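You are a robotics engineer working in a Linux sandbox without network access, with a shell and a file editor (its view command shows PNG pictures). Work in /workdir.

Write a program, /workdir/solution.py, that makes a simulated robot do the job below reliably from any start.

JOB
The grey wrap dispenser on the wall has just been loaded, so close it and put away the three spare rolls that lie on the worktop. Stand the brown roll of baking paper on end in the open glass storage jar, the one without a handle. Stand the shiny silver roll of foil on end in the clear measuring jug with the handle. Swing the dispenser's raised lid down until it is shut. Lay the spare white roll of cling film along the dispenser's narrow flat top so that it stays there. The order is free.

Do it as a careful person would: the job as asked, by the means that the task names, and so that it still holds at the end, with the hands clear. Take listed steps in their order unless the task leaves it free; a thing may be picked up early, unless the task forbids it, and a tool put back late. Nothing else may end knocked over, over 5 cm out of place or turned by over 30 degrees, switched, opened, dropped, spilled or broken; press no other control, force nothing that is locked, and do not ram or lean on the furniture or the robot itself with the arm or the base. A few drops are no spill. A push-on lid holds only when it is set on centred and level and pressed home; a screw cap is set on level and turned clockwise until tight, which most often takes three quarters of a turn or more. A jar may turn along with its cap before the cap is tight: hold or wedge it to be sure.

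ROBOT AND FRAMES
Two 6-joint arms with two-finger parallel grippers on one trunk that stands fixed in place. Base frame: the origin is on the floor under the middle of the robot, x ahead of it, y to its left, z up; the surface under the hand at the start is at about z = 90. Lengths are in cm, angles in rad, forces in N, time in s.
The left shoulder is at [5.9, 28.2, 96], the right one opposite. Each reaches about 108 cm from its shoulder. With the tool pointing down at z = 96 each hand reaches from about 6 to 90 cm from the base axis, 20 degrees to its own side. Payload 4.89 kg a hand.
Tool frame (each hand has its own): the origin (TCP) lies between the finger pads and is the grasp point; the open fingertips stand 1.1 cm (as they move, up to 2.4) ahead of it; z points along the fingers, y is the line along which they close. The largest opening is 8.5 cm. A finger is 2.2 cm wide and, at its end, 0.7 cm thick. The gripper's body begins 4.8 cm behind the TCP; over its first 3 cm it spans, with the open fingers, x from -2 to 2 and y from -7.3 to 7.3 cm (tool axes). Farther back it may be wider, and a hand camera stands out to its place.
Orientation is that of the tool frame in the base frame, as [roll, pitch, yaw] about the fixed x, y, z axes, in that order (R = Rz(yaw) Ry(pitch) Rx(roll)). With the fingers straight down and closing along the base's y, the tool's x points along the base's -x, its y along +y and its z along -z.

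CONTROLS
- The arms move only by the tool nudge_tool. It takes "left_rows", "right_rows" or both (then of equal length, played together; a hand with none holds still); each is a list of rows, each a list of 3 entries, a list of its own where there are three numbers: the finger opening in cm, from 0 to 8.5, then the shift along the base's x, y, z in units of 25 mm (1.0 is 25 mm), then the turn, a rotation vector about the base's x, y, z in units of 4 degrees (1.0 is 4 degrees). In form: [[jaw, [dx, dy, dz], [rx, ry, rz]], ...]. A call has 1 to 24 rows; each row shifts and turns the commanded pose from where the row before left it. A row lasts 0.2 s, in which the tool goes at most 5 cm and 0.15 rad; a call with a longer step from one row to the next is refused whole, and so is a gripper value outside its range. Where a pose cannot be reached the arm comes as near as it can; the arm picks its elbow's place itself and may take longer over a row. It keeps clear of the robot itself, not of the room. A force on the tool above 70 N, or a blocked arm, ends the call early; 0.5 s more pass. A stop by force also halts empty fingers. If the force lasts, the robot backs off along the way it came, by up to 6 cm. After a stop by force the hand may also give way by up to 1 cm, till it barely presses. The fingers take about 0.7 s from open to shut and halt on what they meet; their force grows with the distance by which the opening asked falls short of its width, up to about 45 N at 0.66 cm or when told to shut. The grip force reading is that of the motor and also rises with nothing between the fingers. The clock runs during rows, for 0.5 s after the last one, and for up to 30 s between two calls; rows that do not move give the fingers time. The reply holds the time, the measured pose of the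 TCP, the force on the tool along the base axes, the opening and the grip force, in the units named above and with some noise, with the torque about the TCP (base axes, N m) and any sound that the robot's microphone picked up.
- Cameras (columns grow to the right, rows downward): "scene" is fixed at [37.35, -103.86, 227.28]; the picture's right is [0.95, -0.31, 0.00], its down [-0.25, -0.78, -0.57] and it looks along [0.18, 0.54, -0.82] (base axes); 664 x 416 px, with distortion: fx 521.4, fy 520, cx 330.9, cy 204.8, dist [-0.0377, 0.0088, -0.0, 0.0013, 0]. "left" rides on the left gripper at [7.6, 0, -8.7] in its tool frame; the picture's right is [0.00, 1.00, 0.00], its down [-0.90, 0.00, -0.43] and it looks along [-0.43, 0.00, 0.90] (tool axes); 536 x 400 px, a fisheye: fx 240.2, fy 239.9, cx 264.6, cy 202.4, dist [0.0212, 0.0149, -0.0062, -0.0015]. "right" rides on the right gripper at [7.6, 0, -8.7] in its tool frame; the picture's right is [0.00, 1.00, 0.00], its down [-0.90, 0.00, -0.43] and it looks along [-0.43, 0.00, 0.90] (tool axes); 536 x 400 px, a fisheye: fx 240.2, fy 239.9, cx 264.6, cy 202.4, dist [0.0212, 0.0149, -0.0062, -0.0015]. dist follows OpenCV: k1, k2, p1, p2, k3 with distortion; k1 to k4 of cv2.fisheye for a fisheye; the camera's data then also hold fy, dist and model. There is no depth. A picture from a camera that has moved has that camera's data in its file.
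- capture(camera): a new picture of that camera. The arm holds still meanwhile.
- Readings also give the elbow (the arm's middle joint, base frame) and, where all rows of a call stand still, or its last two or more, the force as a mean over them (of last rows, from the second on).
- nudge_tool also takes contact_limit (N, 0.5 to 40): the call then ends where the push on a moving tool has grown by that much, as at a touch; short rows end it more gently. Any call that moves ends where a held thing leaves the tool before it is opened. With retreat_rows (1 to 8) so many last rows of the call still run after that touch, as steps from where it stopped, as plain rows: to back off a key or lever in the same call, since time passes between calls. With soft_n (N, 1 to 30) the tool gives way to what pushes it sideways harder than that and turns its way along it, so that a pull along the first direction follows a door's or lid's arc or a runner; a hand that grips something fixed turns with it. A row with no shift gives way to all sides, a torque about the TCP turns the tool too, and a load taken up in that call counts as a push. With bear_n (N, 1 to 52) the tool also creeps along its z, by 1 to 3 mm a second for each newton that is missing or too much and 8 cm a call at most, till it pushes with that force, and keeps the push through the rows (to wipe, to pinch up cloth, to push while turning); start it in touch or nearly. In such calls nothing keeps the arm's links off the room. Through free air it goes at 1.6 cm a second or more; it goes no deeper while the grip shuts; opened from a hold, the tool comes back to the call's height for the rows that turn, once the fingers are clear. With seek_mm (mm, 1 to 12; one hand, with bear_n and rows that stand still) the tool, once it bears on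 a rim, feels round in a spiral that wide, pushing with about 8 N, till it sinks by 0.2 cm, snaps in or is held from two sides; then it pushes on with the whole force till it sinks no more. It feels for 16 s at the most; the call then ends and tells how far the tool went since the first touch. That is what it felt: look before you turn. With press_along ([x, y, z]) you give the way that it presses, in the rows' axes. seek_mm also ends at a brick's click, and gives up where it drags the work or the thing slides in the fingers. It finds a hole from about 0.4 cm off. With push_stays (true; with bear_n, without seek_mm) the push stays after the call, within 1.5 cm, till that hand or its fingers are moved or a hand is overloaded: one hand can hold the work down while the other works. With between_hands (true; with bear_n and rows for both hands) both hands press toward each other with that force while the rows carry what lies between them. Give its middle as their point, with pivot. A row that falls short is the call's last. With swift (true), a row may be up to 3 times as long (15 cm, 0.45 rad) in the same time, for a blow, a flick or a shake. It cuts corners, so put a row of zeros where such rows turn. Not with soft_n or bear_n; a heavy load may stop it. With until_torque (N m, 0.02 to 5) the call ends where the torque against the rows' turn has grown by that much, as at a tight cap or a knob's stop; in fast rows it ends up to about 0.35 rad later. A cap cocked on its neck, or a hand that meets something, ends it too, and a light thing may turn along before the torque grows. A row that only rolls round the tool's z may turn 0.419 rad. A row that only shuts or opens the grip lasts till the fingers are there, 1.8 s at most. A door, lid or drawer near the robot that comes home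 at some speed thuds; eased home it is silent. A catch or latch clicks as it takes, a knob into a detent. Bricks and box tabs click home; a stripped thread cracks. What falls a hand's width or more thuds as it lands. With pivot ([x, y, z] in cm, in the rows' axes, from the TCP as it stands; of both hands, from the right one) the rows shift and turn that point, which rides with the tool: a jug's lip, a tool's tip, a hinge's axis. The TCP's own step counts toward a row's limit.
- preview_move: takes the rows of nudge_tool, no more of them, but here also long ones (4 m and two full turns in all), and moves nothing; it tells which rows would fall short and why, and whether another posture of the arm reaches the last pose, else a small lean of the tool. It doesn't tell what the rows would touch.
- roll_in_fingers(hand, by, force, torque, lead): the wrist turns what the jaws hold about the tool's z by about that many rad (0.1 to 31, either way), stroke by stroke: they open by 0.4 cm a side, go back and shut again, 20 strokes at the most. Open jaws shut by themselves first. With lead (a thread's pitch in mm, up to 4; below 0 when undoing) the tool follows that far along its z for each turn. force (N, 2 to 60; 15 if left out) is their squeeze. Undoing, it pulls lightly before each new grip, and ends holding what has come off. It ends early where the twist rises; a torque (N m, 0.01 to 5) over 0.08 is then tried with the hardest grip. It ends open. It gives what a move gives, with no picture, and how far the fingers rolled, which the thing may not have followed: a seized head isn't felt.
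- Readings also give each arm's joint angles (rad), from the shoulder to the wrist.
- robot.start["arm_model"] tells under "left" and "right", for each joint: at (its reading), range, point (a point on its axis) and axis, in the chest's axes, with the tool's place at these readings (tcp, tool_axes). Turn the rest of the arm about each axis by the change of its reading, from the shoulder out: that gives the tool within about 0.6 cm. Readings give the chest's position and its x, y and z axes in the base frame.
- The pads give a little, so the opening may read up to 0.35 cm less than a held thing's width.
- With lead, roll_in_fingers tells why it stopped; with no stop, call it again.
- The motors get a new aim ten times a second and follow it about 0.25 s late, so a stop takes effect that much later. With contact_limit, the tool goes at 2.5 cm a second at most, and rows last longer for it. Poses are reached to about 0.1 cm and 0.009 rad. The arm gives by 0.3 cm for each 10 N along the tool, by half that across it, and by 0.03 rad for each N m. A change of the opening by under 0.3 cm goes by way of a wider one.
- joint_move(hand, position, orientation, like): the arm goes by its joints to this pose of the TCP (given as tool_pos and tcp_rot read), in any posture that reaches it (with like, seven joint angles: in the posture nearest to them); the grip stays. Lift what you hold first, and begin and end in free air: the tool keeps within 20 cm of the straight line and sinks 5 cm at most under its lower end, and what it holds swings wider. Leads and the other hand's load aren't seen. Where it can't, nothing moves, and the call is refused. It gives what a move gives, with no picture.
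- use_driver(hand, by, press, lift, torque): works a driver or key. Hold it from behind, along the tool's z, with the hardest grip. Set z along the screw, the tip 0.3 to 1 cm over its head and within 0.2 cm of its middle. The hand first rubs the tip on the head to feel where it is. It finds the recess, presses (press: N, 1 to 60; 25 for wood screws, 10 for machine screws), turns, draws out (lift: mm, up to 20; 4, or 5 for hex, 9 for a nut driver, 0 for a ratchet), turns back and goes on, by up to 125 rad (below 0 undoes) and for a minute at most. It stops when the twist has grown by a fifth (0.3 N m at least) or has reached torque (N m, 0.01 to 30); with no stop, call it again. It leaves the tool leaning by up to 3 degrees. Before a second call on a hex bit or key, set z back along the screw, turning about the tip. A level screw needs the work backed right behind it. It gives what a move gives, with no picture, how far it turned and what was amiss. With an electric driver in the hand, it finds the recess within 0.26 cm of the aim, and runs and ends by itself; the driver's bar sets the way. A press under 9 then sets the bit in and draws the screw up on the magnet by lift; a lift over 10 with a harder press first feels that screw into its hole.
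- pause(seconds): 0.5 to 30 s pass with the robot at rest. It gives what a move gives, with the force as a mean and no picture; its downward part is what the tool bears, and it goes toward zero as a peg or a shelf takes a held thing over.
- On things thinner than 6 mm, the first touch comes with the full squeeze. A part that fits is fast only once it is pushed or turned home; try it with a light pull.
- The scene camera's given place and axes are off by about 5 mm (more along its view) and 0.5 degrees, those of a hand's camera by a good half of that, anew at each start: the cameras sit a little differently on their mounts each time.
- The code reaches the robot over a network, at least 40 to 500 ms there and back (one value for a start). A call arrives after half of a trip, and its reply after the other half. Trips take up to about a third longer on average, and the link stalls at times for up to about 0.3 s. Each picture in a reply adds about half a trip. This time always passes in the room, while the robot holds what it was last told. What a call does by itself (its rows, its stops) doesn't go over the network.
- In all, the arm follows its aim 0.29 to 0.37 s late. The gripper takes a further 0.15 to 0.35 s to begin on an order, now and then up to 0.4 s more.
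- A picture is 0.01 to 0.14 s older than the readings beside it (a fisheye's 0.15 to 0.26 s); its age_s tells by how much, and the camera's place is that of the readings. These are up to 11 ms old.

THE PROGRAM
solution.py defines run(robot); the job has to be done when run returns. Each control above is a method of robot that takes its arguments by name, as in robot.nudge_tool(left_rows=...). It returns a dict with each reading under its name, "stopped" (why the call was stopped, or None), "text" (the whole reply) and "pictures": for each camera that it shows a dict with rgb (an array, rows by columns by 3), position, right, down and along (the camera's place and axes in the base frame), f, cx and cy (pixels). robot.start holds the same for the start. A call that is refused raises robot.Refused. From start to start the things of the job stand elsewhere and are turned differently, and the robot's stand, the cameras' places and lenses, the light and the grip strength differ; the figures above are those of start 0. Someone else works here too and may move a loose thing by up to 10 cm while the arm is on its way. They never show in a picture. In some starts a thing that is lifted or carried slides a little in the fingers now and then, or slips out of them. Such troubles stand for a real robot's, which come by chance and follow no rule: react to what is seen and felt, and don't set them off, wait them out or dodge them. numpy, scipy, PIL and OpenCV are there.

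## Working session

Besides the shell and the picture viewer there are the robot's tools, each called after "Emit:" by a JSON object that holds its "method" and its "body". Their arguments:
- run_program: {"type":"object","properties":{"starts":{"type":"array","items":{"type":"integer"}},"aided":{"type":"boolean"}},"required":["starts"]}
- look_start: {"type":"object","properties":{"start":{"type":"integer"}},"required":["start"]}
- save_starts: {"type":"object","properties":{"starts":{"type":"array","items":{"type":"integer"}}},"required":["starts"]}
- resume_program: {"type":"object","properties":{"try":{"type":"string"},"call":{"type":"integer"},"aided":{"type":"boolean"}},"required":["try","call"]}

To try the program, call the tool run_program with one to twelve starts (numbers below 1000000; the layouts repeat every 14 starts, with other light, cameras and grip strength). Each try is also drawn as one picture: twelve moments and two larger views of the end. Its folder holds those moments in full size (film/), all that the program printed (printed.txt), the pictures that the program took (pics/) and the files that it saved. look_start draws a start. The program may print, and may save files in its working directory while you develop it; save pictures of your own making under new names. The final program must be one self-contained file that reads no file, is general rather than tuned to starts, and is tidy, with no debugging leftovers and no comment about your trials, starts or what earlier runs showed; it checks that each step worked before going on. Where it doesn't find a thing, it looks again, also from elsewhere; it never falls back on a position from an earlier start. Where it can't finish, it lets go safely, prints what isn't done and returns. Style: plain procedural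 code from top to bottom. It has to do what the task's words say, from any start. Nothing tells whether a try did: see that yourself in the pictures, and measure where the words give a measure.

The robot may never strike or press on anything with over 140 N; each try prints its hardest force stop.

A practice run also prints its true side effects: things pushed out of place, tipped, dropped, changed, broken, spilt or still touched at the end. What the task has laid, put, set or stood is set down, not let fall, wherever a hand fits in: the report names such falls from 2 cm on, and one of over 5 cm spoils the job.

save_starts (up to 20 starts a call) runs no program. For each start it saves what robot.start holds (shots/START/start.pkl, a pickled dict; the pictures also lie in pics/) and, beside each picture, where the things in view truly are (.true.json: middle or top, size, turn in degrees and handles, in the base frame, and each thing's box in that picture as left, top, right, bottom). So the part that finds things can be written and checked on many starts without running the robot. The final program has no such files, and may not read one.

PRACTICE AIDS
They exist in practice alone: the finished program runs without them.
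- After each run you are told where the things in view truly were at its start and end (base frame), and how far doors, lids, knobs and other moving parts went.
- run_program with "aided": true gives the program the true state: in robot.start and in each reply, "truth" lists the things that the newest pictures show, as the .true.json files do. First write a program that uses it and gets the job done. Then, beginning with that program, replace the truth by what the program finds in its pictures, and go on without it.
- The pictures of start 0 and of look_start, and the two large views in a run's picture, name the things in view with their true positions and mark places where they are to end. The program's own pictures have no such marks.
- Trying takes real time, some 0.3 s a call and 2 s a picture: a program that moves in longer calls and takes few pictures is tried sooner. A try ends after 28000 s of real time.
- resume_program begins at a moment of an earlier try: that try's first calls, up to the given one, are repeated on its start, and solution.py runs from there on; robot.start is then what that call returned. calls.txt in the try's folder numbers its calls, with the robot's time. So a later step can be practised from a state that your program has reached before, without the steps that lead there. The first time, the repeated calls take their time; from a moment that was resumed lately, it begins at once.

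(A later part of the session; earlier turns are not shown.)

```bash
cd /workdir/dev; cat p0_head.py p1_motion.py
```

```text
"""Shut the wrap dispenser and put the three spare rolls away.

Lengths are in cm, angles in rad unless a name says otherwise, all in the robot's base frame.
The dict `job` carries the robot, its last readings and what is known about the room.
"""
import itertools
import re

import cv2
import numpy as np
from scipy.spatial.transform import Rotation

UP = np.array([0.0, 0.0, 1.0])
HANDS = ("left", "right")
WORKTOP = 90.0

# The robot: left arm (the right one is its mirror image), gripper and mast.
ARM_BASE = np.array([6.0, 42.0, 96.0])
UPPER_ARM, FOREARM, WRIST_SIDE, WRIST_STEP, HAND_LENGTH = 42.5, 39.2, 13.4, 10.0, 24.2
JOINT_RANGE = np.array([[-1.9, 1.9], [-1.5, 1.8], [0.17, 2.78], [-1.05, 4.6], [0.3, 2.84], [-2.98, 2.98]])
PARKED = np.array([-0.55, -0.15, 1.0, 0.85, 1.57, 0.0])
SHOULDER_REACH = 21.0
FINGERTIP = 2.3
HAND_BALLS = np.array([  # x, y, z in the tool frame, radius; the first two are the fingertips
    [0, 3.0, 0.5, 1.2], [0, -3.0, 0.5, 1.2], [0, 4.0, -3.0, 1.8], [0, -4.0, -3.0, 1.8],
    [0, 5.1, -6.8, 2.1], [0, -5.1, -6.8, 2.1], [0, 0, -7.5, 2.8], [0, 0, -12.5, 4.2], [0, 0, -18, 4.2],
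    [0, 0, -24, 4.6], [0, 0, -27, 4.2], [7.9, 0, -9.5, 2.3], [-4.4, 0, -10, 2.3]])
MAST_BALLS = np.array([[-7, 0, z, 6] for z in range(85, 150, 10)] + [[-4, 0, 155, 14]], float)

# The job and its things.
STEPS = {"lid": "shutting the dispenser's lid", "film": "laying the cling film on the dispenser",
         "foil": "standing the foil in the jug", "paper": "standing the baking paper in the jar"}
VESSEL_FOR = {"foil": "jug", "paper": "jar"}
ROLL_RADIUS, ROLL_LENGTH = 1.72, 29.6
GRIP_OPENING = {"paper": 3.15, "foil": 3.28, "film": 2.75}  # the foil roll dents easily
VESSELS = {"jar": {"foot": 5.0, "rim": 4.95, "height": 16.2, "floor": 0.6},
           "jug": {"foot": 4.8, "rim": 5.95, "height": 14.5, "floor": 0.5}}
JUG_RING, HANDLE_OUT = 3.95, 9.6
WORKTOP_DEPTH = 72.8
BOX_HALF_WIDTH, BOX_DEPTH, BOX_HEIGHT = 19.3, 6.1, 17.0
HINGE_OUT, HINGE_DOWN, LID_LENGTH, LID_RAISED = 5.6, 3.3, 13.4, np.radians(102)
LID_FRONT = 6.25
LAYING_PITCH, STANDING_SLANT = np.radians(20), np.radians(42)
CLUTTER_HEIGHT = 10.0

# What edges are looked for in: a mix of the log colour channels, and the slope that counts as faint.
GREY, BROWNNESS = (1 / 3, 1 / 3, 1 / 3), (1, 0, -1)
GLASS_TONE, FAINT_TONE, PALE_TONE, DARK_TONE = (GREY, 0.003), (GREY, 0.008), (GREY, 0.015), (GREY, 0.03)
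BROWN_TONE = (BROWNNESS, 0.05)
BROWN_SHINE = -0.4


class Trouble(Exception):
    """A step could not be done or did not work."""


def unit(v):
    v = np.asarray(v, float)
    return v / (np.linalg.norm(v, axis=-1, keepdims=True) + 1e-12)


def heading(yaw):
    return np.stack([np.cos(yaw), np.sin(yaw), np.zeros_like(yaw)], -1)


def turn(rotation_vector):
    return Rotation.from_rotvec(rotation_vector).as_matrix()


def tool_axes(along, closing):
    """The orientation whose fingers point along `along` and close along `closing`."""
    z = unit(along)
    y = unit(closing - z * (z @ closing))
    return np.stack([np.cross(y, z), y, z], -1)


# ---------------------------------------------------------------- kinematics and clearance

def other_hand(hand):
    return HANDS[1 - HANDS.index(hand)]


def mirror(hand):
    return np.array([1.0, 1.0 if hand == "left" else -1.0, 1.0])


def forward(hand, joints):
    """Tool places, tool axes and balls around the arm's links for rows of six joint angles."""
    q = np.atleast_2d(joints).T[:, :, None]
    out, side = heading(-q[0, :, 0]), heading(np.pi / 2 - q[0, :, 0])
    elbow = ARM_BASE + UPPER_ARM * (np.sin(q[1]) * out + np.cos(q[1]) * UP)
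    wrist = elbow + FOREARM * (np.sin(q[1] + q[2]) * out + np.cos(q[1] + q[2]) * UP)
    tilt = q[1] + q[2] - q[3]
    step = np.cos(tilt) * out - np.sin(tilt) * UP
    z = -np.cos(q[4]) * side - np.sin(q[4]) * np.cross(step, side)
    x = -np.cos(q[5]) * step + np.sin(q[5]) * np.cross(z, step)
    inner = wrist - WRIST_SIDE * side
    place = inner + WRIST_STEP * step + HAND_LENGTH * z
    centres = [ARM_BASE + 0 * out]
    centres += [ARM_BASE + t * (elbow - ARM_BASE) - 13.8 * side for t in np.linspace(0, 1, 6)]
    centres += [elbow + t * (wrist - elbow) for t in np.linspace(0, 1, 7)]
    centres += [wrist - 6.5 * side, inner - 2 * step, inner + 4 * step]
    radii = np.array([7.5] + [6.5] * 6 + [6.5, 5, 4.8, 4.8, 4.8, 4.8, 5] + [4.5] * 3)
    flip = mirror(hand)
    x, z = x * flip, z * flip
    return place * flip, np.stack([x, np.cross(z, x), z], -1), np.stack(centres, 1) * flip, radii


def inverse(hand, places, axes):
    """Joint angles (elbow up, wrist not flipped) for tool poses; NaN where out of reach."""
    flip = mirror(hand)
    axes = np.reshape(axes, (-1, 3, 3))
    x, z = axes[:, :, 0] * flip, axes[:, :, 2] * flip
    w = np.reshape(places, (-1, 3)) * flip - HAND_LENGTH * z - ARM_BASE
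    radius = np.hypot(w[:, 0], w[:, 1])
    q0 = np.arctan2(-w[:, 1], w[:, 0]) - np.arcsin(WRIST_SIDE / np.maximum(radius, WRIST_SIDE))
    out, side = heading(-q0), heading(np.pi / 2 - q0)
    step = unit(np.cross(side, z)) * -1
    q4 = np.arccos(np.clip(-(z * side).sum(1), -1, 1))
    q5 = np.arctan2((x * np.cross(z, step)).sum(1), -(x * step).sum(1))
    w = w - WRIST_STEP * step
    ahead, high = (w * out).sum(1), w[:, 2]
    bend = (ahead ** 2 + high ** 2 - UPPER_ARM ** 2 - FOREARM ** 2) / (2 * UPPER_ARM * FOREARM)
    q2 = np.arccos(np.clip(bend, -1, 1))
    q1 = np.arctan2(ahead, high) - np.arctan2(FOREARM * np.sin(q2), UPPER_ARM + FOREARM * np.cos(q2))
    q3 = (q1 + q2 - np.arctan2(-step[:, 2], (step * out).sum(1)) + 1.3) % (2 * np.pi) - 1.3
    q = np.stack([q0, q1, q2, q3, q4, q5], -1)
    q[(radius < WRIST_SIDE + 2.5) | ((q < JOINT_RANGE[:, 0]) | (q > JOINT_RANGE[:, 1])).any(1)] = np.nan
    return q


def joints_of(job, hand):
    return np.delete(job["now"][hand + "_joint angles"], 2)


def pose_of(job, hand):
    now = job["now"]
    return np.array(now[hand + "_tool_pos"]), Rotation.from_euler("xyz", now[hand + "_tcp_rot"]).as_matrix()


def roll_balls(roll, count=11):
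    along = np.linspace(-1, 1, count) * (ROLL_LENGTH / 2 - 1)
    return np.c_[roll["centre"] + along[:, None] * roll["axis"], np.full(count, ROLL_RADIUS + 0.2)]


def arm_balls(hand, joints, load=None):
    """Centres and radii of balls around the links, the hand and its load, and the part of each."""
    place, axes, links, radii = forward(hand, joints)
    local = HAND_BALLS if load is None else np.vstack([HAND_BALLS, load])
    centres = np.concatenate([links, place[:, None] + np.einsum("nij,bj->nbi", axes, local[:, :3])], 1)
    parts = ["arm"] * 14 + ["wrist"] * 3 + ["tip"] * 2 + ["hand"] * (len(HAND_BALLS) - 2)
    return centres, np.r_[radii, local[:, 3]], np.array(parts + ["load"] * (len(local) - len(HAND_BALLS)))


def box_distance(points, low, high):
    gap = np.maximum(np.array(low) - points, points - np.array(high))
    return np.linalg.norm(np.maximum(gap, 0), axis=-1) + np.minimum(gap.max(-1), 0)


def post_distance(points, foot, radius, height):
    aside = np.linalg.norm(points[..., :2] - foot[:2], axis=-1) - radius
    above = points[..., 2] - WORKTOP - height
    return np.hypot(np.maximum(aside, 0), np.maximum(above, 0)) + np.minimum(np.maximum(aside, above), 0)


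def clearance(job, hand, joints, load=None, working_at=()):
    """The least gap between the arm with its load and the room, for each row of joint angles.

    `working_at` names what the fingers and the load may come close to."""
    joints = np.atleast_2d(joints)
    lost = np.isnan(joints).any(1)
    centres, radii, parts = arm_balls(hand, np.where(lost[:, None], PARKED, joints), load)
    working = np.isin(parts, ("tip", "load"))
    outer = working | (parts == "hand")
    moving = np.arange(len(parts)) > 2
    gaps = []

    def keep_off(distance, which):
        gaps.append((distance - radii)[:, which].min(1))

    height = centres[..., 2] - WORKTOP
    short = np.maximum(job["edge"]["distance"] - centres @ job["edge"]["inward"], 0)
    over_clutter = np.where(short > 0, np.hypot(short, np.maximum(height - CLUTTER_HEIGHT, 0)), height - CLUTTER_HEIGHT)
    keep_off(over_clutter, moving & ~outer if "worktop" in working_at else moving)
    keep_off(height + 1.5, moving & ~working)
    box = job.get("dispenser")
    if box:
        local = (centres - box["origin"]) @ box["axes"]
        spared = working | (parts == "hand") if "dispenser" in working_at else np.zeros_like(working)
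        depth = BOX_DEPTH + (LID_LENGTH if box["lid"] else 0)
        keep_off(-local[..., 0], ~(working & spared))
        keep_off(box_distance(local, [-depth, -BOX_HALF_WIDTH, -BOX_HEIGHT], [9, BOX_HALF_WIDTH, 0]), ~spared)
        local[..., 1] = np.abs(local[..., 1])
        keep_off(box_distance(local, [-20, BOX_HALF_WIDTH + 13, -99], [9, 999, 99]), moving)
    for name, vessel in job["vessels"].items():
        which = moving & ~working if name in working_at else moving
        keep_off(post_distance(centres, vessel["foot"], VESSELS[name]["rim"], VESSELS[name]["height"]), which)
        for out in (-5.7, 7.0, HANDLE_OUT - 0.7) if "handle" in vessel else ():
            keep_off(post_distance(centres, vessel["foot"] + out * vessel["handle"], 1.5, 14.3), which)
        if vessel.get("filled") and name not in working_at:
            keep_off(post_distance(centres, vessel["foot"], vessel["filled"], ROLL_LENGTH + 1), moving)
    other = other_hand(hand)
    other_centres, other_radii, _ = arm_balls(other, joints_of(job, other))
    fixed = np.vstack([MAST_BALLS, np.c_[other_centres[0], other_radii + 1]])
    keep_off((np.linalg.norm(centres[:, :, None] - fixed[:, :3], axis=-1) - fixed[:, 3]).min(-1), moving)
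    own = np.linalg.norm(centres[:, :, None] - centres[:, None, :11], axis=-1) - radii[:11]
    keep_off(own.min(-1), outer)
    wrist = centres[:, 16] - ARM_BASE * mirror(hand)
    ahead = (wrist * heading(-joints[:, 0]) * mirror(hand)).sum(1)
    tilt = joints[:, 1] + joints[:, 2] - joints[:, 3]
    gaps.append(ahead + (WRIST_STEP - 4) * np.cos(tilt) - 5)
    shoulder = (ARM_BASE - SHOULDER_REACH * heading(np.pi / 2 - joints[:, 0])) * mirror(hand)
    gaps.append(3 * (job["edge"]["distance"] - shoulder @ job["edge"]["inward"] - 0.8))
    return np.where(lost, -99.0, np.min(gaps, 0))


# ---------------------------------------------------------------- moving

def take_reply(job, reply):
    job["now"] = reply
    if reply["stopped"]:
        job["aim"] = {hand: pose_of(job, hand) for hand in HANDS}
    return reply["stopped"]


def play_rows(job, hand, poses, options):
    rows = []
    place, axes = job["aim"][hand]
    for next_place, next_axes in poses:
        spin = Rotation.from_matrix(next_axes @ axes.T).as_rotvec()
        rows.append([job["jaw"][hand], ((next_place - place) / 2.5).tolist(), (spin / np.radians(4)).tolist()])
        place, axes = next_place, next_axes
    try:
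        reply = job["robot"].nudge_tool(**{hand + "_rows": rows}, **options)
    except job["robot"].Refused as refusal:
        raise Trouble(f"a move was refused: {refusal}")
    job["aim"][hand] = (place, axes)
    if take_reply(job, reply):
        return reply["stopped"]
    if np.linalg.norm(pose_of(job, hand)[0] - place) > 1.5:
        job["aim"][hand] = pose_of(job, hand)
        return "the arm fell short"
    return None


def follow(job, hand, poses, jaw=None, **options):
    """Lead the tool through the poses, one a row. Returns why it was stopped, or None."""
    if jaw is not None:
        job["jaw"][hand] = float(jaw)
    restarts = 0
    while poses:
        batch, poses = poses[:24], poses[24:]
        stopped = play_rows(job, hand, batch, options)
        if hand in job["held"] and not holds_roll(job, hand):
            raise Trouble(f"the {job['held'].pop(hand)['name']} roll slipped out of the fingers")
        slid = re.search(r"row (\d+).*left the tool", stopped or "")
        if slid and restarts < 5:
            restarts += 1
            rest = batch[int(slid[1]) - 1:] or batch[-1:]
            poses = straight_poses(job["aim"][hand], rest[0], 2.0) + rest[1:] + poses
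        elif stopped:
            return stopped
    return None


def straight_poses(start, goal, step):
    spin = Rotation.from_matrix(goal[1] @ start[1].T).as_rotvec()
    count = int(max(np.linalg.norm(goal[0] - start[0]) / step, np.linalg.norm(spin) / 0.1)) + 1
    return [(start[0] + (goal[0] - start[0]) * i / count, turn(spin * i / count) @ start[1])
            for i in range(1, count + 1)]


def move_straight(job, hand, goal, step=3.0, **options):
    return follow(job, hand, straight_poses(job["aim"][hand], goal, step), **options)


def shift(job, hand, by, step=3.0, **options):
    place, axes = job["aim"][hand]
    return move_straight(job, hand, (place + by, axes), step, **options)


def set_jaw(job, hand, jaw):
    follow(job, hand, [job["aim"][hand]] * 3, jaw=jaw)


def load_of(job, hand):
    return roll_balls(job["held"][hand]) if hand in job["held"] else None


def find_route(job, hand, start, goal, load):
    """Corners of a way through joint space that keeps clear of the room, or None."""
    ends = np.array([start, goal])
    at_ends = clearance(job, hand, ends, load)

    def free(a, b):
        way = np.linspace(a, b, int(np.abs(b - a).max() / 0.05) + 2)
        from_ends = np.abs(way[:, None] - ends).max(-1)
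        wanted = np.minimum(3.0, (at_ends - 0.3 + 8 * from_ends).min(1))
        return (clearance(job, hand, way, load) >= wanted).all()

    def length(*corners):
        return np.linalg.norm(np.diff(corners, axis=0) * [1.5, 1.5, 1.2, 0.8, 0.7, 0.5], axis=1).sum()

    if free(start, goal):
        return [start, goal]
    random = np.random.default_rng(0)
    vias = start + random.uniform(0, 1, (400, 6)) * (goal - start)
    vias += random.normal(size=(400, 6)) * random.uniform(0.1, 0.7, (400, 1))
    vias = np.clip(vias, *JOINT_RANGE.T)
    vias = sorted(vias[clearance(job, hand, vias, load) > 3.5], key=lambda via: length(start, via, goal))
    from_start, to_goal = [], []
    for via in vias[:80]:
        first, last = free(start, via), free(via, goal)
        if first and last:
            return [start, via, goal]
        from_start += [via] * int(first)
        to_goal += [via] * int(last)
    pairs = sorted(itertools.product(from_start, to_goal), key=lambda pair: length(start, *pair, goal))
    return next(([start, a, b, goal] for a, b in pairs[:120] if free(a, b)), None)


def travel(job, hand, goal_joints, jaw=None):
    """Go through free air to these joint angles; raises Trouble if the arm does not get there."""
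    start = inverse(hand, *job["aim"][hand])[0]
    start = joints_of(job, hand) if np.isnan(start).any() else start
    load = load_of(job, hand)
    if clearance(job, hand, goal_joints, load, ["worktop"])[0] < 0:
        raise Trouble(f"no room for the {hand} arm where it should go")
    corners = find_route(job, hand, start, goal_joints, load)
    if corners is None:
        raise Trouble(f"no free way for the {hand} arm")
    way = np.vstack([np.linspace(a, b, 200) for a, b in zip(corners, corners[1:])])
    places, axes = forward(hand, way)[:2]
    spins = Rotation.from_matrix(axes[1:] @ axes[:-1].transpose(0, 2, 1)).magnitude()
    effort = np.max([np.linalg.norm(np.diff(places, axis=0), axis=1) / 4.0, spins / 0.125,
                     np.abs(np.diff(way, axis=0)).max(1) / 0.16], 0)
    rows = np.r_[0, np.cumsum(effort)]
    picks = np.searchsorted(rows, np.linspace(0, rows[-1], int(rows[-1]) + 2)[1:] - 1e-9)
    stopped = follow(job, hand, [(places[i], axes[i]) for i in picks], jaw=jaw)
    if stopped:
        raise Trouble(f"the {hand} arm was stopped on its way: {stopped}")


def park(job, hand):
    if np.abs(joints_of(job, hand) - PARKED).max() > 0.1:
        travel(job, hand, PARKED)


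def as_if_parked(job):
    """The job with both arms parked, for choosing which of them is to do a step."""
    return dict(job, now={hand + "_joint angles": np.insert(PARKED, 2, 0) for hand in HANDS})


def rise(job, hand, height):
    """Lift the tool straight up to this height, slowly at first."""
    missing = height - job["aim"][hand][0][2]
    if missing > 0.5:
        place, axes = job["aim"][hand]
        heights = [h for h in (0.3, 0.7, 1.3, 2.2, 3.5, *np.arange(5.5, 60, 2.5)) if h < missing] + [missing]
        return follow(job, hand, [(place + h * UP, axes) for h in heights])
    return None
```

```bash
cd /workdir/dev; cat p4_skills.py
```

```text
# ---------------------------------------------------------------- the lid

def lid_poses(job, along, angles, pitches, gap):
    """Tool poses whose shut fingertips stand `gap` off the lid's face while it is open by these angles."""
    box = job["dispenser"]
    poses = []
    for angle, pitch in np.broadcast(angles, pitches):
        arm = np.array([-np.sin(angle), 0, -np.cos(angle)])
        face = np.array([-np.cos(angle), 0, np.sin(angle)])
        pointing = np.array([np.cos(pitch), 0, -np.sin(pitch)])
        tip = np.array([-HINGE_OUT, along, -HINGE_DOWN]) + 10.0 * arm + (gap + 0.5 + 1.1 * abs(pointing @ arm)) * face
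        poses.append((box["origin"] + box["axes"] @ (tip - FINGERTIP * pointing),
                      tool_axes(box["axes"] @ pointing, box["axes"][:, 1])))
    return poses


def joints_along(hand, poses):
    joints = inverse(hand, np.array([pose[0] for pose in poses]), np.array([pose[1] for pose in poses]))
    if np.abs(np.diff(joints[:, 5])).max(initial=0) > 1.5:
        joints[:] = np.nan
    return joints


def shut_lid(job):
    """Lead the lid down along its arc with shut fingers and press it home."""
    box = job["dispenser"]
    inward = box["axes"][:, 0]
    angles = np.linspace(LID_RAISED, np.radians(8), 24)
    options = []
    for hand, along, lean in itertools.product(HANDS, (0, -6, 6, -12, 12), (0, 8, 16)):
        pitches = np.radians(np.linspace(48, 22, 24) - lean)
        over = lid_poses(job, along, angles[0], pitches[0], 4.0)
        arc = lid_poses(job, along, angles, pitches, 0.0)
        home = lid_poses(job, along, 0.0, pitches[-1], -2.0)
        joints = joints_along(hand, over + arc + home)
        gap = clearance(as_if_parked(job), hand, joints[:-1], working_at=["dispenser"]).min()
        if gap > 0.5 and not np.isnan(joints).any():
            options.append((abs(along) + lean - 10 * joints[:, 2].min() - min(gap, 4), hand, arc + home, joints[0]))
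    if not options:
        raise Trouble("the lid is out of reach")
    _, hand, poses, over = min(options, key=lambda option: option[0])
    park(job, other_hand(hand))
    travel(job, hand, over, jaw=0)
    move_straight(job, hand, poses[0], step=0.4, contact_limit=10)
    if follow(job, hand, straight_poses(job["aim"][hand], poses[1], 1.0) + poses[2:-1], contact_limit=15):
        raise Trouble("the lid resists on its way down")
    box["lid"] = 0.0
    if not move_straight(job, hand, poses[-1], step=0.15, contact_limit=6):
        raise Trouble("the lid did not come to a stop")
    place, axes = pose_of(job, hand)
    front = (place + FINGERTIP * axes[:, 2] - box["origin"]) @ inward + 1.1 * abs(axes[:, 0] @ inward)
    if abs(front + LID_FRONT) < 1.5:
        note_dispenser(job, np.r_[box["origin"] + (front + LID_FRONT) * inward, box["yaw"]])
    shift(job, hand, -12 * inward)


# ---------------------------------------------------------------- taking a roll

def grip_on_roll(slant, offset):
    """The roll in the tool frame when the fingers stand at `slant` to it, `offset` from its middle."""
    axis = np.array([np.sin(slant), 0, np.cos(slant)])
    depth = FINGERTIP * np.sin(slant) + 1.1 * abs(np.cos(slant)) + 0.4 - ROLL_RADIUS
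    return {"axis": axis, "centre": offset * axis + depth * np.array([-axis[2], 0, axis[0]])}


def holding_pose(grip, centre, axis, toward):
    """The tool pose that puts the gripped roll there, with the fingers leaning `toward` a side of it."""
    def frame(a, b):
        b = unit(b - a * (a @ b))
        return np.stack([a, b, np.cross(a, b)], -1)
    axes = frame(axis, toward) @ frame(grip["axis"], UP).T
    return centre - axes @ grip["centre"], axes


def raised(pose, height):
    return pose[0] + height * UP, pose[1]


def plan_pick(job, roll, grips, plan_placing):
    """The cheapest hand, grip and way round with which the roll can be both taken and put in its place."""
    options = []
    for hand, (grip, penalty) in itertools.product(HANDS, grips):
        placings = None
        for axis in (roll["axis"], -roll["axis"]):
            pose = holding_pose(grip, roll["centre"], axis, -UP)
            joints = joints_along(hand, [raised(pose, height) for height in (0, 3, 6, 10, 17, 21)])
            gap = clearance(job, hand, joints, working_at=["worktop"]).min()
            if gap < -0.5:
                continue
            failures = sum(np.linalg.norm(place - pose[0]) < 1.5 and np.trace(axes.T @ pose[1]) > 2.98
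                           for place, axes in job["blocked"])
            placings = plan_placing(job, hand, grip) if placings is None else placings
            for cost, first_joints, _ in placings:
                cost += penalty + 1.5 * np.abs(first_joints - joints[-1]).sum() + max(0, 4 - gap) ** 2 + 50 * failures
                options.append((cost, hand, grip, axis))
    if not options:
        raise Trouble("no way to take the roll and bring it to its place")
    return min(options, key=lambda option: option[0])[1:]


def pick_roll(job, name, grips, plan_placing):
    """Go over the roll, look again on the way down, grip it and lift it. Returns the hand."""
    roll = job["rolls"][name]
    hand, grip, axis = plan_pick(as_if_parked(job), roll, grips, plan_placing)
    pose = holding_pose(grip, roll["centre"], axis, -UP)
    park(job, other_hand(hand))
    travel(job, hand, inverse(hand, *raised(pose, 17))[0], jaw=8.5)
    for height in (10, 0):
        view = photograph(job, hand)
        seen = find_roll_again(job, view, name)
        for vessel_name, vessel in job["vessels"].items():
            if np.linalg.norm(vessel["foot"] - pose[0]) < 30 and "filled" not in vessel:
                find_vessel_again(job, view, vessel_name)
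        axis = seen["axis"] * np.sign(seen["axis"] @ axis)
        pose = holding_pose(grip, seen["centre"], axis, -UP)
        joints = joints_along(hand, [raised(pose, height) for height in (0, 3, 6, 10)])
        if clearance(job, hand, joints, working_at=["worktop"]).min() < -1:
            raise Trouble(f"no room for the hand at the {name} roll")
        way = straight_poses(job["aim"][hand], raised(pose, height + 6), 0.5)
        way += straight_poses(way[-1], raised(pose, height), 0.5)
        if follow(job, hand, way, jaw=8.5 if height else 6.2, contact_limit=5):
            job["blocked"].append(pose)
            raise Trouble(f"the hand met something on the way to the {name} roll")
    set_jaw(job, hand, GRIP_OPENING[name])
    del job["rolls"][name]
    job["held"][hand] = dict(grip, name=name, taken_from=(seen["centre"], axis))
    if rise(job, hand, pose[0][2] + 21):
        raise Trouble(f"the {name} roll could not be lifted")
    return hand


def let_go(job, hand, *openings):
    del job["held"][hand]
    for opening in openings:
        set_jaw(job, hand, opening)


def back_away(job, hand):
    """Lift a held roll, or draw open fingers back, until the hand is clear of the room."""
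    for _ in range(5):
        if clearance(job, hand, joints_of(job, hand), load_of(job, hand))[0] > 1:
            return
        if hand not in job["held"] and job["jaw"][hand] < 5.6:
            set_jaw(job, hand, 5.6)
        shift(job, hand, 4 * (UP if hand in job["held"] else -job["aim"][hand][1][:, 2]), step=1.0)


def carry_back(job, hand):
    """Bring a held roll to over the place that it was taken from."""
    if hand in job["held"]:
        grip = job["held"][hand]
        travel(job, hand, inverse(hand, *raised(holding_pose(grip, *grip["taken_from"], -UP), 19))[0])


def set_down(job, hand):
    """Lower a held roll until it meets what is below, and let go."""
    if hand in job["held"]:
        shift(job, hand, (WORKTOP + 1 - job["aim"][hand][0][2]) * UP, step=0.4, contact_limit=4)
        let_go(job, hand, 4.0, 5.6)


def free_hands(job):
    for hand, action in itertools.product(HANDS, (back_away, carry_back, set_down, back_away)):
        try:
            action(job, hand)
        except Trouble as trouble:
            print(trouble)


# ---------------------------------------------------------------- standing a roll in a vessel

def standing_poses(job, name, grip, yaw):
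    """The poses over the vessel, on its floor and drawn back from the standing roll."""
    centre = job["vessels"][name]["foot"] + (VESSELS[name]["floor"] + ROLL_LENGTH / 2) * UP
    down = holding_pose(grip, centre, -UP, heading(yaw))
    return raised(down, VESSELS[name]["height"] + 3), down, (down[0] - 11 * down[1][:, 2], down[1])


def plan_standing(job, hand, grip, name):
    options = []
    for yaw in np.radians(np.arange(0, 360, 15)):
        over, down, back = standing_poses(job, name, grip, yaw)
        joints = joints_along(hand, [over, raised(down, 12), raised(down, 6), down, back, raised(back, 6)])
        if np.isnan(joints).any():
            continue
        gap = min(clearance(job, hand, joints[:1], roll_balls(grip))[0] + 1,
                  clearance(job, hand, joints, working_at=[name]).min())
        margin = np.minimum(joints - JOINT_RANGE[:, 0], JOINT_RANGE[:, 1] - joints).min()
        if gap > 1.5:
            options.append((3 * max(0, 4 - gap) + 10 * max(0, 0.3 - margin), joints[0], yaw))
    return options


def choose_placing(job, hand, options):
    """Of these (cost, first joint angles, choice), the choice that is best from where the arm is."""
    if not options:
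        raise Trouble("no way to bring the roll to its place")
    return min(options, key=lambda option: option[0] + 1.5 * np.abs(option[1] - joints_of(job, hand)).sum())[2]


def look_into(job, hand, name):
    """Carry the roll to beside the vessel and see where the vessel stands now."""
    grip = job["held"][hand]
    yaw = choose_placing(job, hand, plan_standing(job, hand, grip, name))
    place, axes = standing_poses(job, name, grip, yaw)[0]
    axes = axes @ turn([0, slant_of(grip) - STANDING_SLANT, 0])
    places = [place - back * heading(yaw) + side * axes[:, 1]
              for back, side in [*itertools.product((12, 6, 18), (13, -13)), (8, 8), (8, -8), (0, 0)]]
    joints = inverse(hand, np.array(places), np.array([axes] * len(places)))
    for aside in joints[clearance(job, hand, joints, roll_balls(grip)) > 1][:3]:
        travel(job, hand, aside)
        view = photograph(job, hand)
        see_how_held(job, view, hand)
        if find_vessel_again(job, past_roll(job, view, hand), name):
            return
    raise Trouble(f"the {name} is not where it was seen")


def lower_into(job, hand, name, nudge):
    """Lower the roll until it meets the vessel's floor; goes up again and says no if it is not inside."""
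    grip = job["held"][hand]
    yaw = choose_placing(job, hand, plan_standing(job, hand, grip, name))
    travel(job, hand, inverse(hand, *standing_poses(job, name, grip, yaw)[0])[0])
    see_how_held(job, photograph(job, hand), hand)
    over, down = ((place + nudge * heading(yaw), axes) for place, axes in standing_poses(job, name, grip, yaw)[:2])
    move_straight(job, hand, over, step=1.0)
    if not move_straight(job, hand, raised(down, 7), step=0.5, contact_limit=3):
        foot = job["vessels"][name]["foot"]
        in_sight = find_vessel_again(job, past_roll(job, photograph(job, hand), hand), name)
        if in_sight and np.linalg.norm(job["vessels"][name]["foot"] - foot) < 3:
            if move_straight(job, hand, raised(down, -3), step=0.2, contact_limit=3):
                if job["aim"][hand][0][2] < down[0][2] + 5:
                    return True
    rise(job, hand, over[0][2] + 3)
    return False


def standing_grips(roll_name):
    """Grips that leave the hand above the vessel's rim, each with a cost for being steep or far off the middle."""
    offsets = {"foil": (3.8, 5.5, 7.5), "paper": (4.5, 6.5, 8.3, 10)}[roll_name]
    return [(grip_on_roll(STANDING_SLANT + steeper, offset), 1.5 * offset + steeper * 4 * offset)
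            for steeper in np.radians([0, 10, 22, 36]) for offset in offsets]


def stand_roll(job, roll_name):
    name = VESSEL_FOR[roll_name]
    hand = pick_roll(job, roll_name, standing_grips(roll_name), lambda *choice: plan_standing(*choice, name))
    for nudge in (0.0, 0.0, 2.0, -2.0):
        look_into(job, hand, name)
        if lower_into(job, hand, name, nudge):
            let_go(job, hand, 3.9, 5.6)
            shift(job, hand, -11 * job["aim"][hand][1][:, 2], step=1.0)
            shift(job, hand, 6 * UP, jaw=8.5)
            return
    raise Trouble(f"the {roll_name} roll does not go into the {name}")


# ---------------------------------------------------------------- laying the film roll on the dispenser

def laying_pose(job, grip, way, along, out):
    """The pose with the gripped roll `out` from the wall and the lower finger just over the dispenser's top."""
    box = job["dispenser"]
    centre = box["origin"] + box["axes"] @ [-out, along, ROLL_RADIUS + 2.0]
    leaning = box["axes"] @ [np.cos(LAYING_PITCH), 0, -np.sin(LAYING_PITCH)]
    return holding_pose(grip, centre, way * box["axes"][:, 1], leaning)


def plan_laying(job, hand, grip):
    inward = job["dispenser"]["axes"][:, 0]
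    options = []
    for way, along, out in itertools.product((1, -1), (0, -3, 3), (0.7, 2.0, 2.9)):
        place, axes = laying_pose(job, grip, way, along, out)
        joints = joints_along(hand, [(place - 13 * inward + UP, axes), (place, axes), (place - inward - 2 * UP, axes)])
        if not np.isnan(joints).any() and clearance(job, hand, joints[::2], working_at=["dispenser"]).min() > 0.3:
            cost = 2 * out + abs(along) + 30 * max(0, 0.4 - joints[:, 2].min())
            options.append((cost, joints[0], (way, along, out)))
    return options


def lay_film(job):
    """Set the roll down on the top against the wall, and draw the lower finger out from under it slowly."""
    if job["dispenser"]["lid"]:
        raise Trouble("the raised lid is in the film roll's way")
    grips = [(grip_on_roll(np.radians(slant), offset), 1.5 * abs(offset) + (90 - slant) / 10)
             for slant, offset in ((90, 0), (90, 4), (90, -4), (78, 5), (78, 8), (76, 10.5))]
    hand = pick_roll(job, "film", grips, plan_laying)
    grip = job["held"][hand]
    inward = job["dispenser"]["axes"][:, 0]
    place, axes = laying_pose(job, grip, *choose_placing(job, hand, plan_laying(job, hand, grip)))
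    travel(job, hand, inverse(hand, place - 13 * inward + UP, axes)[0])
    move_straight(job, hand, (place - 4 * inward + UP, axes), step=1.5)
    if move_straight(job, hand, (place, axes), step=0.15, contact_limit=5):
        shift(job, hand, -0.25 * inward)
    if (place - job["aim"][hand][0]) @ inward > 3.2:
        raise Trouble("the film roll met something before the wall")
    if not shift(job, hand, -4 * UP, step=0.15, contact_limit=3):
        raise Trouble("the dispenser's top was not felt")
    shift(job, hand, 0.35 * UP)
    let_go(job, hand, 4.2)
    shift(job, hand, -3.5 * inward, step=0.08)
    shift(job, hand, -12 * inward, step=2)


# ---------------------------------------------------------------- the job

def do_step(job, name):
    if name == "lid":
        return shut_lid(job)
    if name not in job["rolls"] or name in VESSEL_FOR and VESSEL_FOR[name] not in job["vessels"]:
        survey(job)
    if name not in job["rolls"]:
        raise Trouble(f"the {name} roll is nowhere to be seen")
    if name == "film":
        return lay_film(job)
    if VESSEL_FOR[name] not in job["vessels"]:
        raise Trouble(f"the {VESSEL_FOR[name]} is nowhere to be seen")
    return stand_roll(job, name)


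def is_done(job, name):
    if name == "lid":
        return lid_is_shut(job)
    if name in job["rolls"]:
        return False
    if name == "film":
        return film_lies_on_top(job)
    return VESSEL_FOR[name] in job["vessels"] and roll_stands_in(job, name)


def attempt(job, action, *arguments):
    """The action's result; after trouble, None, with the hands empty and clear."""
    try:
        return action(job, *arguments)
    except Trouble as trouble:
        print(trouble)
        free_hands(job)
        return None


def run(robot):
    job = {"robot": robot, "now": robot.start, "vessels": {}, "rolls": {}, "held": {}, "blocked": [], "doubted": [],
           "edge": {"inward": np.array([1.0, 0.0, 0.0]), "distance": 20.0}, "to_do": list(STEPS)}
    job["aim"] = {hand: pose_of(job, hand) for hand in HANDS}
    job["jaw"] = {hand: min(8.5, robot.start[hand + "_grip_width"]) for hand in HANDS}
    for hand in HANDS:
        attempt(job, rise, hand, WORKTOP + 32)
    attempt(job, find_dispenser)
    if "dispenser" in job:
        attempt(job, survey)
        for _, name, _ in itertools.product(range(2), STEPS, range(3)):
            if name in job["to_do"]:
                attempt(job, do_step, name)
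                if attempt(job, is_done, name):
                    job["to_do"].remove(name)
    for hand in HANDS:
        attempt(job, park, hand)
    for name in job["to_do"]:
        print("Not done:", STEPS[name])
```

```bash
cd /workdir/dev; cat v1_core.py v3_box.py
```

```text
# ---------------------------------------------------------------- pictures

def project(view, points):
    """The pixels at which these points show."""
    x, y, z = np.moveaxis((points - view["position"]).astype(np.float32) @ view["axes"], -1, 0)
    k = view["dist"]
    if view["fisheye"]:
        radius = np.hypot(x, y) + 1e-6
        angle = np.minimum(np.arctan2(radius, z), 1.4)
        a2 = angle * angle
        scale = angle * (1 + a2 * (k[0] + a2 * (k[1] + a2 * (k[2] + a2 * k[3])))) / radius
        u, v = x * scale, y * scale
    else:
        z = np.maximum(z, np.hypot(x, y) / 1.6 + 1e-6)
        x, y = x / z, y / z
        r2 = x * x + y * y
        scale = 1 + r2 * (k[0] + r2 * (k[1] + r2 * k[4]))
        u = x * scale + 2 * k[2] * x * y + k[3] * (r2 + 2 * x * x)
        v = y * scale + k[2] * (r2 + 2 * y * y) + 2 * k[3] * x * y
    return np.stack([u, v], -1) * view["focus"] + view["centre"]


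def finger_balls(opening):
    """Balls in the tool frame that cover the gripper as its own camera sees it."""
    half = opening / 2
    finger = [[x, half + 0.45, z, 0.7] for x in (-0.6, 0.6) for z in np.arange(1.9 - 0.016 * opening ** 2, -2.5, -0.7)]
    links = np.linspace([0.3, half + 1.5, -2.9, 1.5], [0.3, 4.2, -7.5, 2.3], 6)
    knuckle = np.linspace([0.3, half + 0.5, -3.0, 1.5], [0.3, 1.4, -7.0, 1.7], 5)
    side = np.vstack([finger, links, knuckle])
    return np.vstack([side, side * [1, -1, 1, 1], [[0.5, 0, -7.2, 2.6]]])


def make_view(job, camera, picture):
    """A picture with its camera's geometry and a mask of where the robot does not block the sight."""
    view = {"camera": camera, "position": np.array(picture["position"]), "fisheye": picture["model"] == "fisheye",
            "axes": np.array([picture["right"], picture["down"], picture["along"]], np.float32).T,
            "focus": np.float32([picture["f"], picture["fy"]]), "centre": np.float32([picture["cx"], picture["cy"]]),
            "dist": np.float32(picture["dist"]), "colour": np.log(np.float32(picture["rgb"]) + 12)}
    rows, columns = np.indices(picture["rgb"].shape[:2])
    off_axis = np.hypot(columns - picture["cx"], rows - picture["cy"]) / picture["f"]
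    view["clear"] = np.float32(off_axis < (1.08 if view["fisheye"] else 9))
    if camera in HANDS:
        return hiding(view, carried(job, camera, finger_balls(job["now"][camera + "_grip_width"])))
    arms = [arm_balls(hand, joints_of(job, hand)) for hand in HANDS]
    return hiding(view, np.vstack([np.c_[centres[0], radii] for centres, radii, _ in arms]))


def carried(job, hand, balls):
    """Balls in the tool frame, brought into the base frame."""
    place, axes = pose_of(job, hand)
    return np.c_[place + balls[:, :3] @ axes.T, balls[:, 3]]


def hiding(view, balls):
    """The view without the pixels that these balls cover."""
    clear = view["clear"].copy()
    for centre, radius in zip(balls[:, :3], balls[:, 3]):
        sight = unit(centre - view["position"])
        if sight @ view["axes"][:, 2] > 0.2:
            cv2.fillPoly(clear, [np.int32(np.round(project(view, circle(centre, sight, radius, 12))))], 0)
    return dict(view, clear=cv2.erode(clear, np.ones((5, 5), np.uint8), borderValue=0), edges={})


def circle(centre, normal, radius, count):
    """A closed polygon round `normal`."""
    first = unit(np.cross(normal, [0.31, 0.83, 0.47]))
    angles = np.linspace(0, 2 * np.pi, count + 1)[:, None]
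    return centre + radius * (np.cos(angles) * first + np.sin(angles) * np.cross(normal, first))


def sample(image, pixels):
    """The image at these pixels (an array of rows of them); zero outside it."""
    return np.concatenate([cv2.remap(image, pixels[i:i + 30000], None, cv2.INTER_LINEAR)
                           for i in range(0, len(pixels), 30000)])


def edge_field(view, blur, tone):
    """For each pixel the direction of the brightness slope, once and doubled.

    Faint slopes fade out, and for glass so do those near a change of colour."""
    if (blur, tone) not in view["edges"]:
        mix, faint = tone
        smooth = blur * cv2.GaussianBlur(view["colour"], (0, 0), blur)
        down, right = np.gradient(smooth @ np.float32(mix))
        size = right ** 2 + down ** 2 + faint ** 2
        single = np.dstack([right, down]) / np.sqrt(size)[..., None]
        doubled = cv2.GaussianBlur(np.dstack([right ** 2 - down ** 2, 2 * right * down]) / size[..., None], (0, 0), blur)
        weight = view["clear"]
        if tone == GLASS_TONE:
            tinting = np.square(np.gradient(smooth - smooth.mean(2, keepdims=True), axis=(0, 1))).sum((0, 3))
            weight = weight / (1 + cv2.GaussianBlur(tinting, (0, 0), 3) / 0.02 ** 2)
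        view["edges"][blur, tone] = np.dstack([single, doubled]) * weight[..., None]
    return view["edges"][blur, tone]


def match(view, strokes, blur, tone):
    """How well a sketch lies on the picture's edges: the evidence and the length in sight, in pixels.

    A stroke is (lines, step, edge): one polyline for each pose that is tried, the weight of a step
    from dark to bright toward sight x direction, and the weight of an edge of any kind."""
    field = edge_field(view, blur, tone)
    evidence, in_sight = 0.0, 0.0
    for lines, step, edge in strokes:
        pixels = project(view, lines)
        middles = (pixels[:, 1:] + pixels[:, :-1]) / 2
        u, v = np.moveaxis(np.diff(pixels, axis=1), -1, 0)
        length = np.hypot(u, v) + 1e-6
        middles[length > 90] = -9
        right, down, straight, slanted = np.moveaxis(sample(field, middles), -1, 0)
        aligned = (straight * (v * v - u * u) - 2 * slanted * u * v) / length
        evidence += (step * (down * u - right * v) + edge * aligned).sum(1)
        in_sight += ((np.abs(step) + np.maximum(edge, 0)) * length * sample(view["clear"], middles)).sum(1)
    return evidence, in_sight


def score(views, sketch, poses, blur, tone):
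    """The mean agreement, from -1 to 1, of the sketch at each pose with the pictures."""
    scores = []
    for batch in np.array_split(poses, len(poses) // 4000 + 1):
        evidence, in_sight = np.sum([match(view, sketch(view, batch), blur, tone) for view in views], 0)
        scores.append(evidence / (in_sight + 120 * len(views) ** 0.5))
    return np.concatenate(scores)


def refine(views, sketch, pose, spread, tone, blurs=(2.0, 1.4, 1.0, 1.0, 1.0)):
    """The best pose within about `spread` of this one, and its score."""
    random = np.random.default_rng(2)
    for round_number, blur in enumerate(blurs):
        steps = random.uniform(-1, 1, (40 * len(pose), len(pose))) * spread * 0.55 ** round_number
        poses = np.vstack([pose, pose + steps])
        scores = score(views, sketch, poses, blur, tone)
        pose = poses[np.argmax(scores)]
    return pose, scores.max()


def best_of(views, sketch, poses, tone):
    """The best of these poses, and its score."""
    scores = score(views, sketch, poses, 1.2, tone)
    return poses[np.argmax(scores)], scores.max()


def peaks(poses, scores, apart, count):
    """The best poses that differ from each other by more than `apart` in some entry."""
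    found = []
    while len(found) < count and len(poses):
        found.append(poses[np.argmax(scores)])
        others = (np.abs(poses - found[-1]) > apart).any(1)
        poses, scores = poses[others], scores[others]
    return found


def grid(*ranges):
    return np.stack(np.meshgrid(*ranges, indexing="ij"), -1).reshape(-1, len(ranges))


def at_worktop(xy, height=0.0):
    return np.concatenate([xy[..., :2], np.full_like(xy[..., :1], WORKTOP + height)], -1)


def over_worktop(job, places):
    inward = places[:, :2] @ job["edge"]["inward"][:2] - job["edge"]["distance"]
    return (inward > 2) & (inward < WORKTOP_DEPTH - 9)


def tube_sides(view, lines, radius, step, edge):
    """The strokes of the two sides of a round bar along these straight lines; `step` if it is dark."""
    across = unit(np.cross(lines - view["position"], lines[:, -1:] - lines[:, :1]))
    return [(lines + way * radius * across, way * step, edge) for way in (1, -1)]


# ---------------------------------------------------------------- finding the dispenser

def wall_axes(yaw):
    """Into the wall, along it and up."""
    return np.stack([heading(yaw), heading(yaw + np.pi / 2), heading(yaw) * 0 + UP], -1)


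def on_wall(poses, start, end, count):
    """A line given in the dispenser's frame, for poses (x, y, z, yaw) of the middle of its top rear edge."""
    return poses[:, None, :3] + np.linspace(start, end, count) @ wall_axes(poses[:, 3]).transpose(0, 2, 1)


def wall_sketch(view, poses):
    """The worktop's front edge, the crease at its back and the upper edge of the tiles."""
    level = poses * [1, 1, 0, 1] + [0, 0, WORKTOP, 0]
    return [(on_wall(level, [-out, -70, up], [-out, 70, up], 21), step, 0.5)
            for out, up, step in ((WORKTOP_DEPTH, 0, 0.6), (1.8, 0, -0.7), (0.8, 2.3, 0.7), (0.8, 11.6, 0.6))]


def body_sketch(view, poses):
    """The outline of the dispenser's dark body against the wall."""
    eye = np.einsum("ni,nij->nj", view["position"] - poses[:, :3], wall_axes(poses[:, 3]))
    top, front = eye[:, 2:] > 0, -BOX_DEPTH
    strokes = []

    def add(start, end, count, shows):
        strokes.append((on_wall(poses, start, end, count), 1.0 * shows, 0.4 * np.abs(shows)))

    add([0, -BOX_HALF_WIDTH, 0], [0, BOX_HALF_WIDTH, 0], 11, 1 * top)
    add([front, -BOX_HALF_WIDTH, 0], [front, BOX_HALF_WIDTH, 0], 11, 1 - 0.4 * top)
    for way in (1, -1):
        y, side = way * BOX_HALF_WIDTH, way * eye[:, 1:2] > BOX_HALF_WIDTH
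        add([0, y, 0], [0, y, -BOX_HEIGHT], 7, way * side)
        add([front, y, 0], [front, y, -BOX_HEIGHT], 7, way * ~side)
        add([0, y, 0], [front, y, 0], 3, way * (1 * top - side))
        add([0, y, -BOX_HEIGHT], [front, y, -BOX_HEIGHT], 3, way * side)
    return strokes


def lid_sketch(box):
    """The lid's free edges; poses are the angle by which it is open."""
    def sketch(view, poses):
        hinge = np.array([-HINGE_OUT, 0, -HINGE_DOWN])
        arm = np.stack([-np.sin(poses), 0 * poses, -np.cos(poses)], -1)
        lines = [hinge + LID_LENGTH * arm + np.linspace([0, -BOX_HALF_WIDTH, 0], [0, BOX_HALF_WIDTH, 0], 15)]
        lines += [hinge + np.linspace(2, LID_LENGTH, 7)[:, None] * arm + [0, y, 0] for y in (-BOX_HALF_WIDTH, BOX_HALF_WIDTH)]
        return [(box["origin"] + line @ box["axes"].T, 0.0, 1.0) for line in lines]
    return sketch


def fit_dispenser(views):
    """Find the wall first and then the dispenser on it; returns its pose and the score."""
    distance, yaw = grid(np.arange(70, 150, 1.0), np.radians(np.arange(-80, 80, 1.0))).T
    walls = np.c_[distance[:, None] * heading(yaw), yaw]
    fits = []
    for wall in peaks(walls, score(views, wall_sketch, walls, 1.6, PALE_TONE), [6, 6, 1, 0.08], 3):
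        along, height = grid(np.arange(-120, 120, 1.2), np.arange(WORKTOP + 25, WORKTOP + 65, 1.2)).T
        poses = wall + np.c_[along[:, None] * heading(wall[3] + np.pi / 2) + height[:, None] * UP, 0 * along]
        best = poses[np.argmax(score(views, body_sketch, poses, 2.5, DARK_TONE))]
        fits.append(refine_dispenser(views, best))
    return max(fits, key=lambda fit: fit[1])


def refine_dispenser(views, pose):
    def sketch(view, poses):
        return body_sketch(view, poses) + [(line, 0.12 * step, 0.12 * edge) for line, step, edge in wall_sketch(view, poses)]
    pose = refine(views, sketch, pose, np.array([2, 2, 1.2, 0.025]), DARK_TONE, (2.0, 1.6, 1.2, 1.0, 1.0, 1.0))[0]
    return pose, score(views, body_sketch, pose[None], 1.6, DARK_TONE)[0]
```

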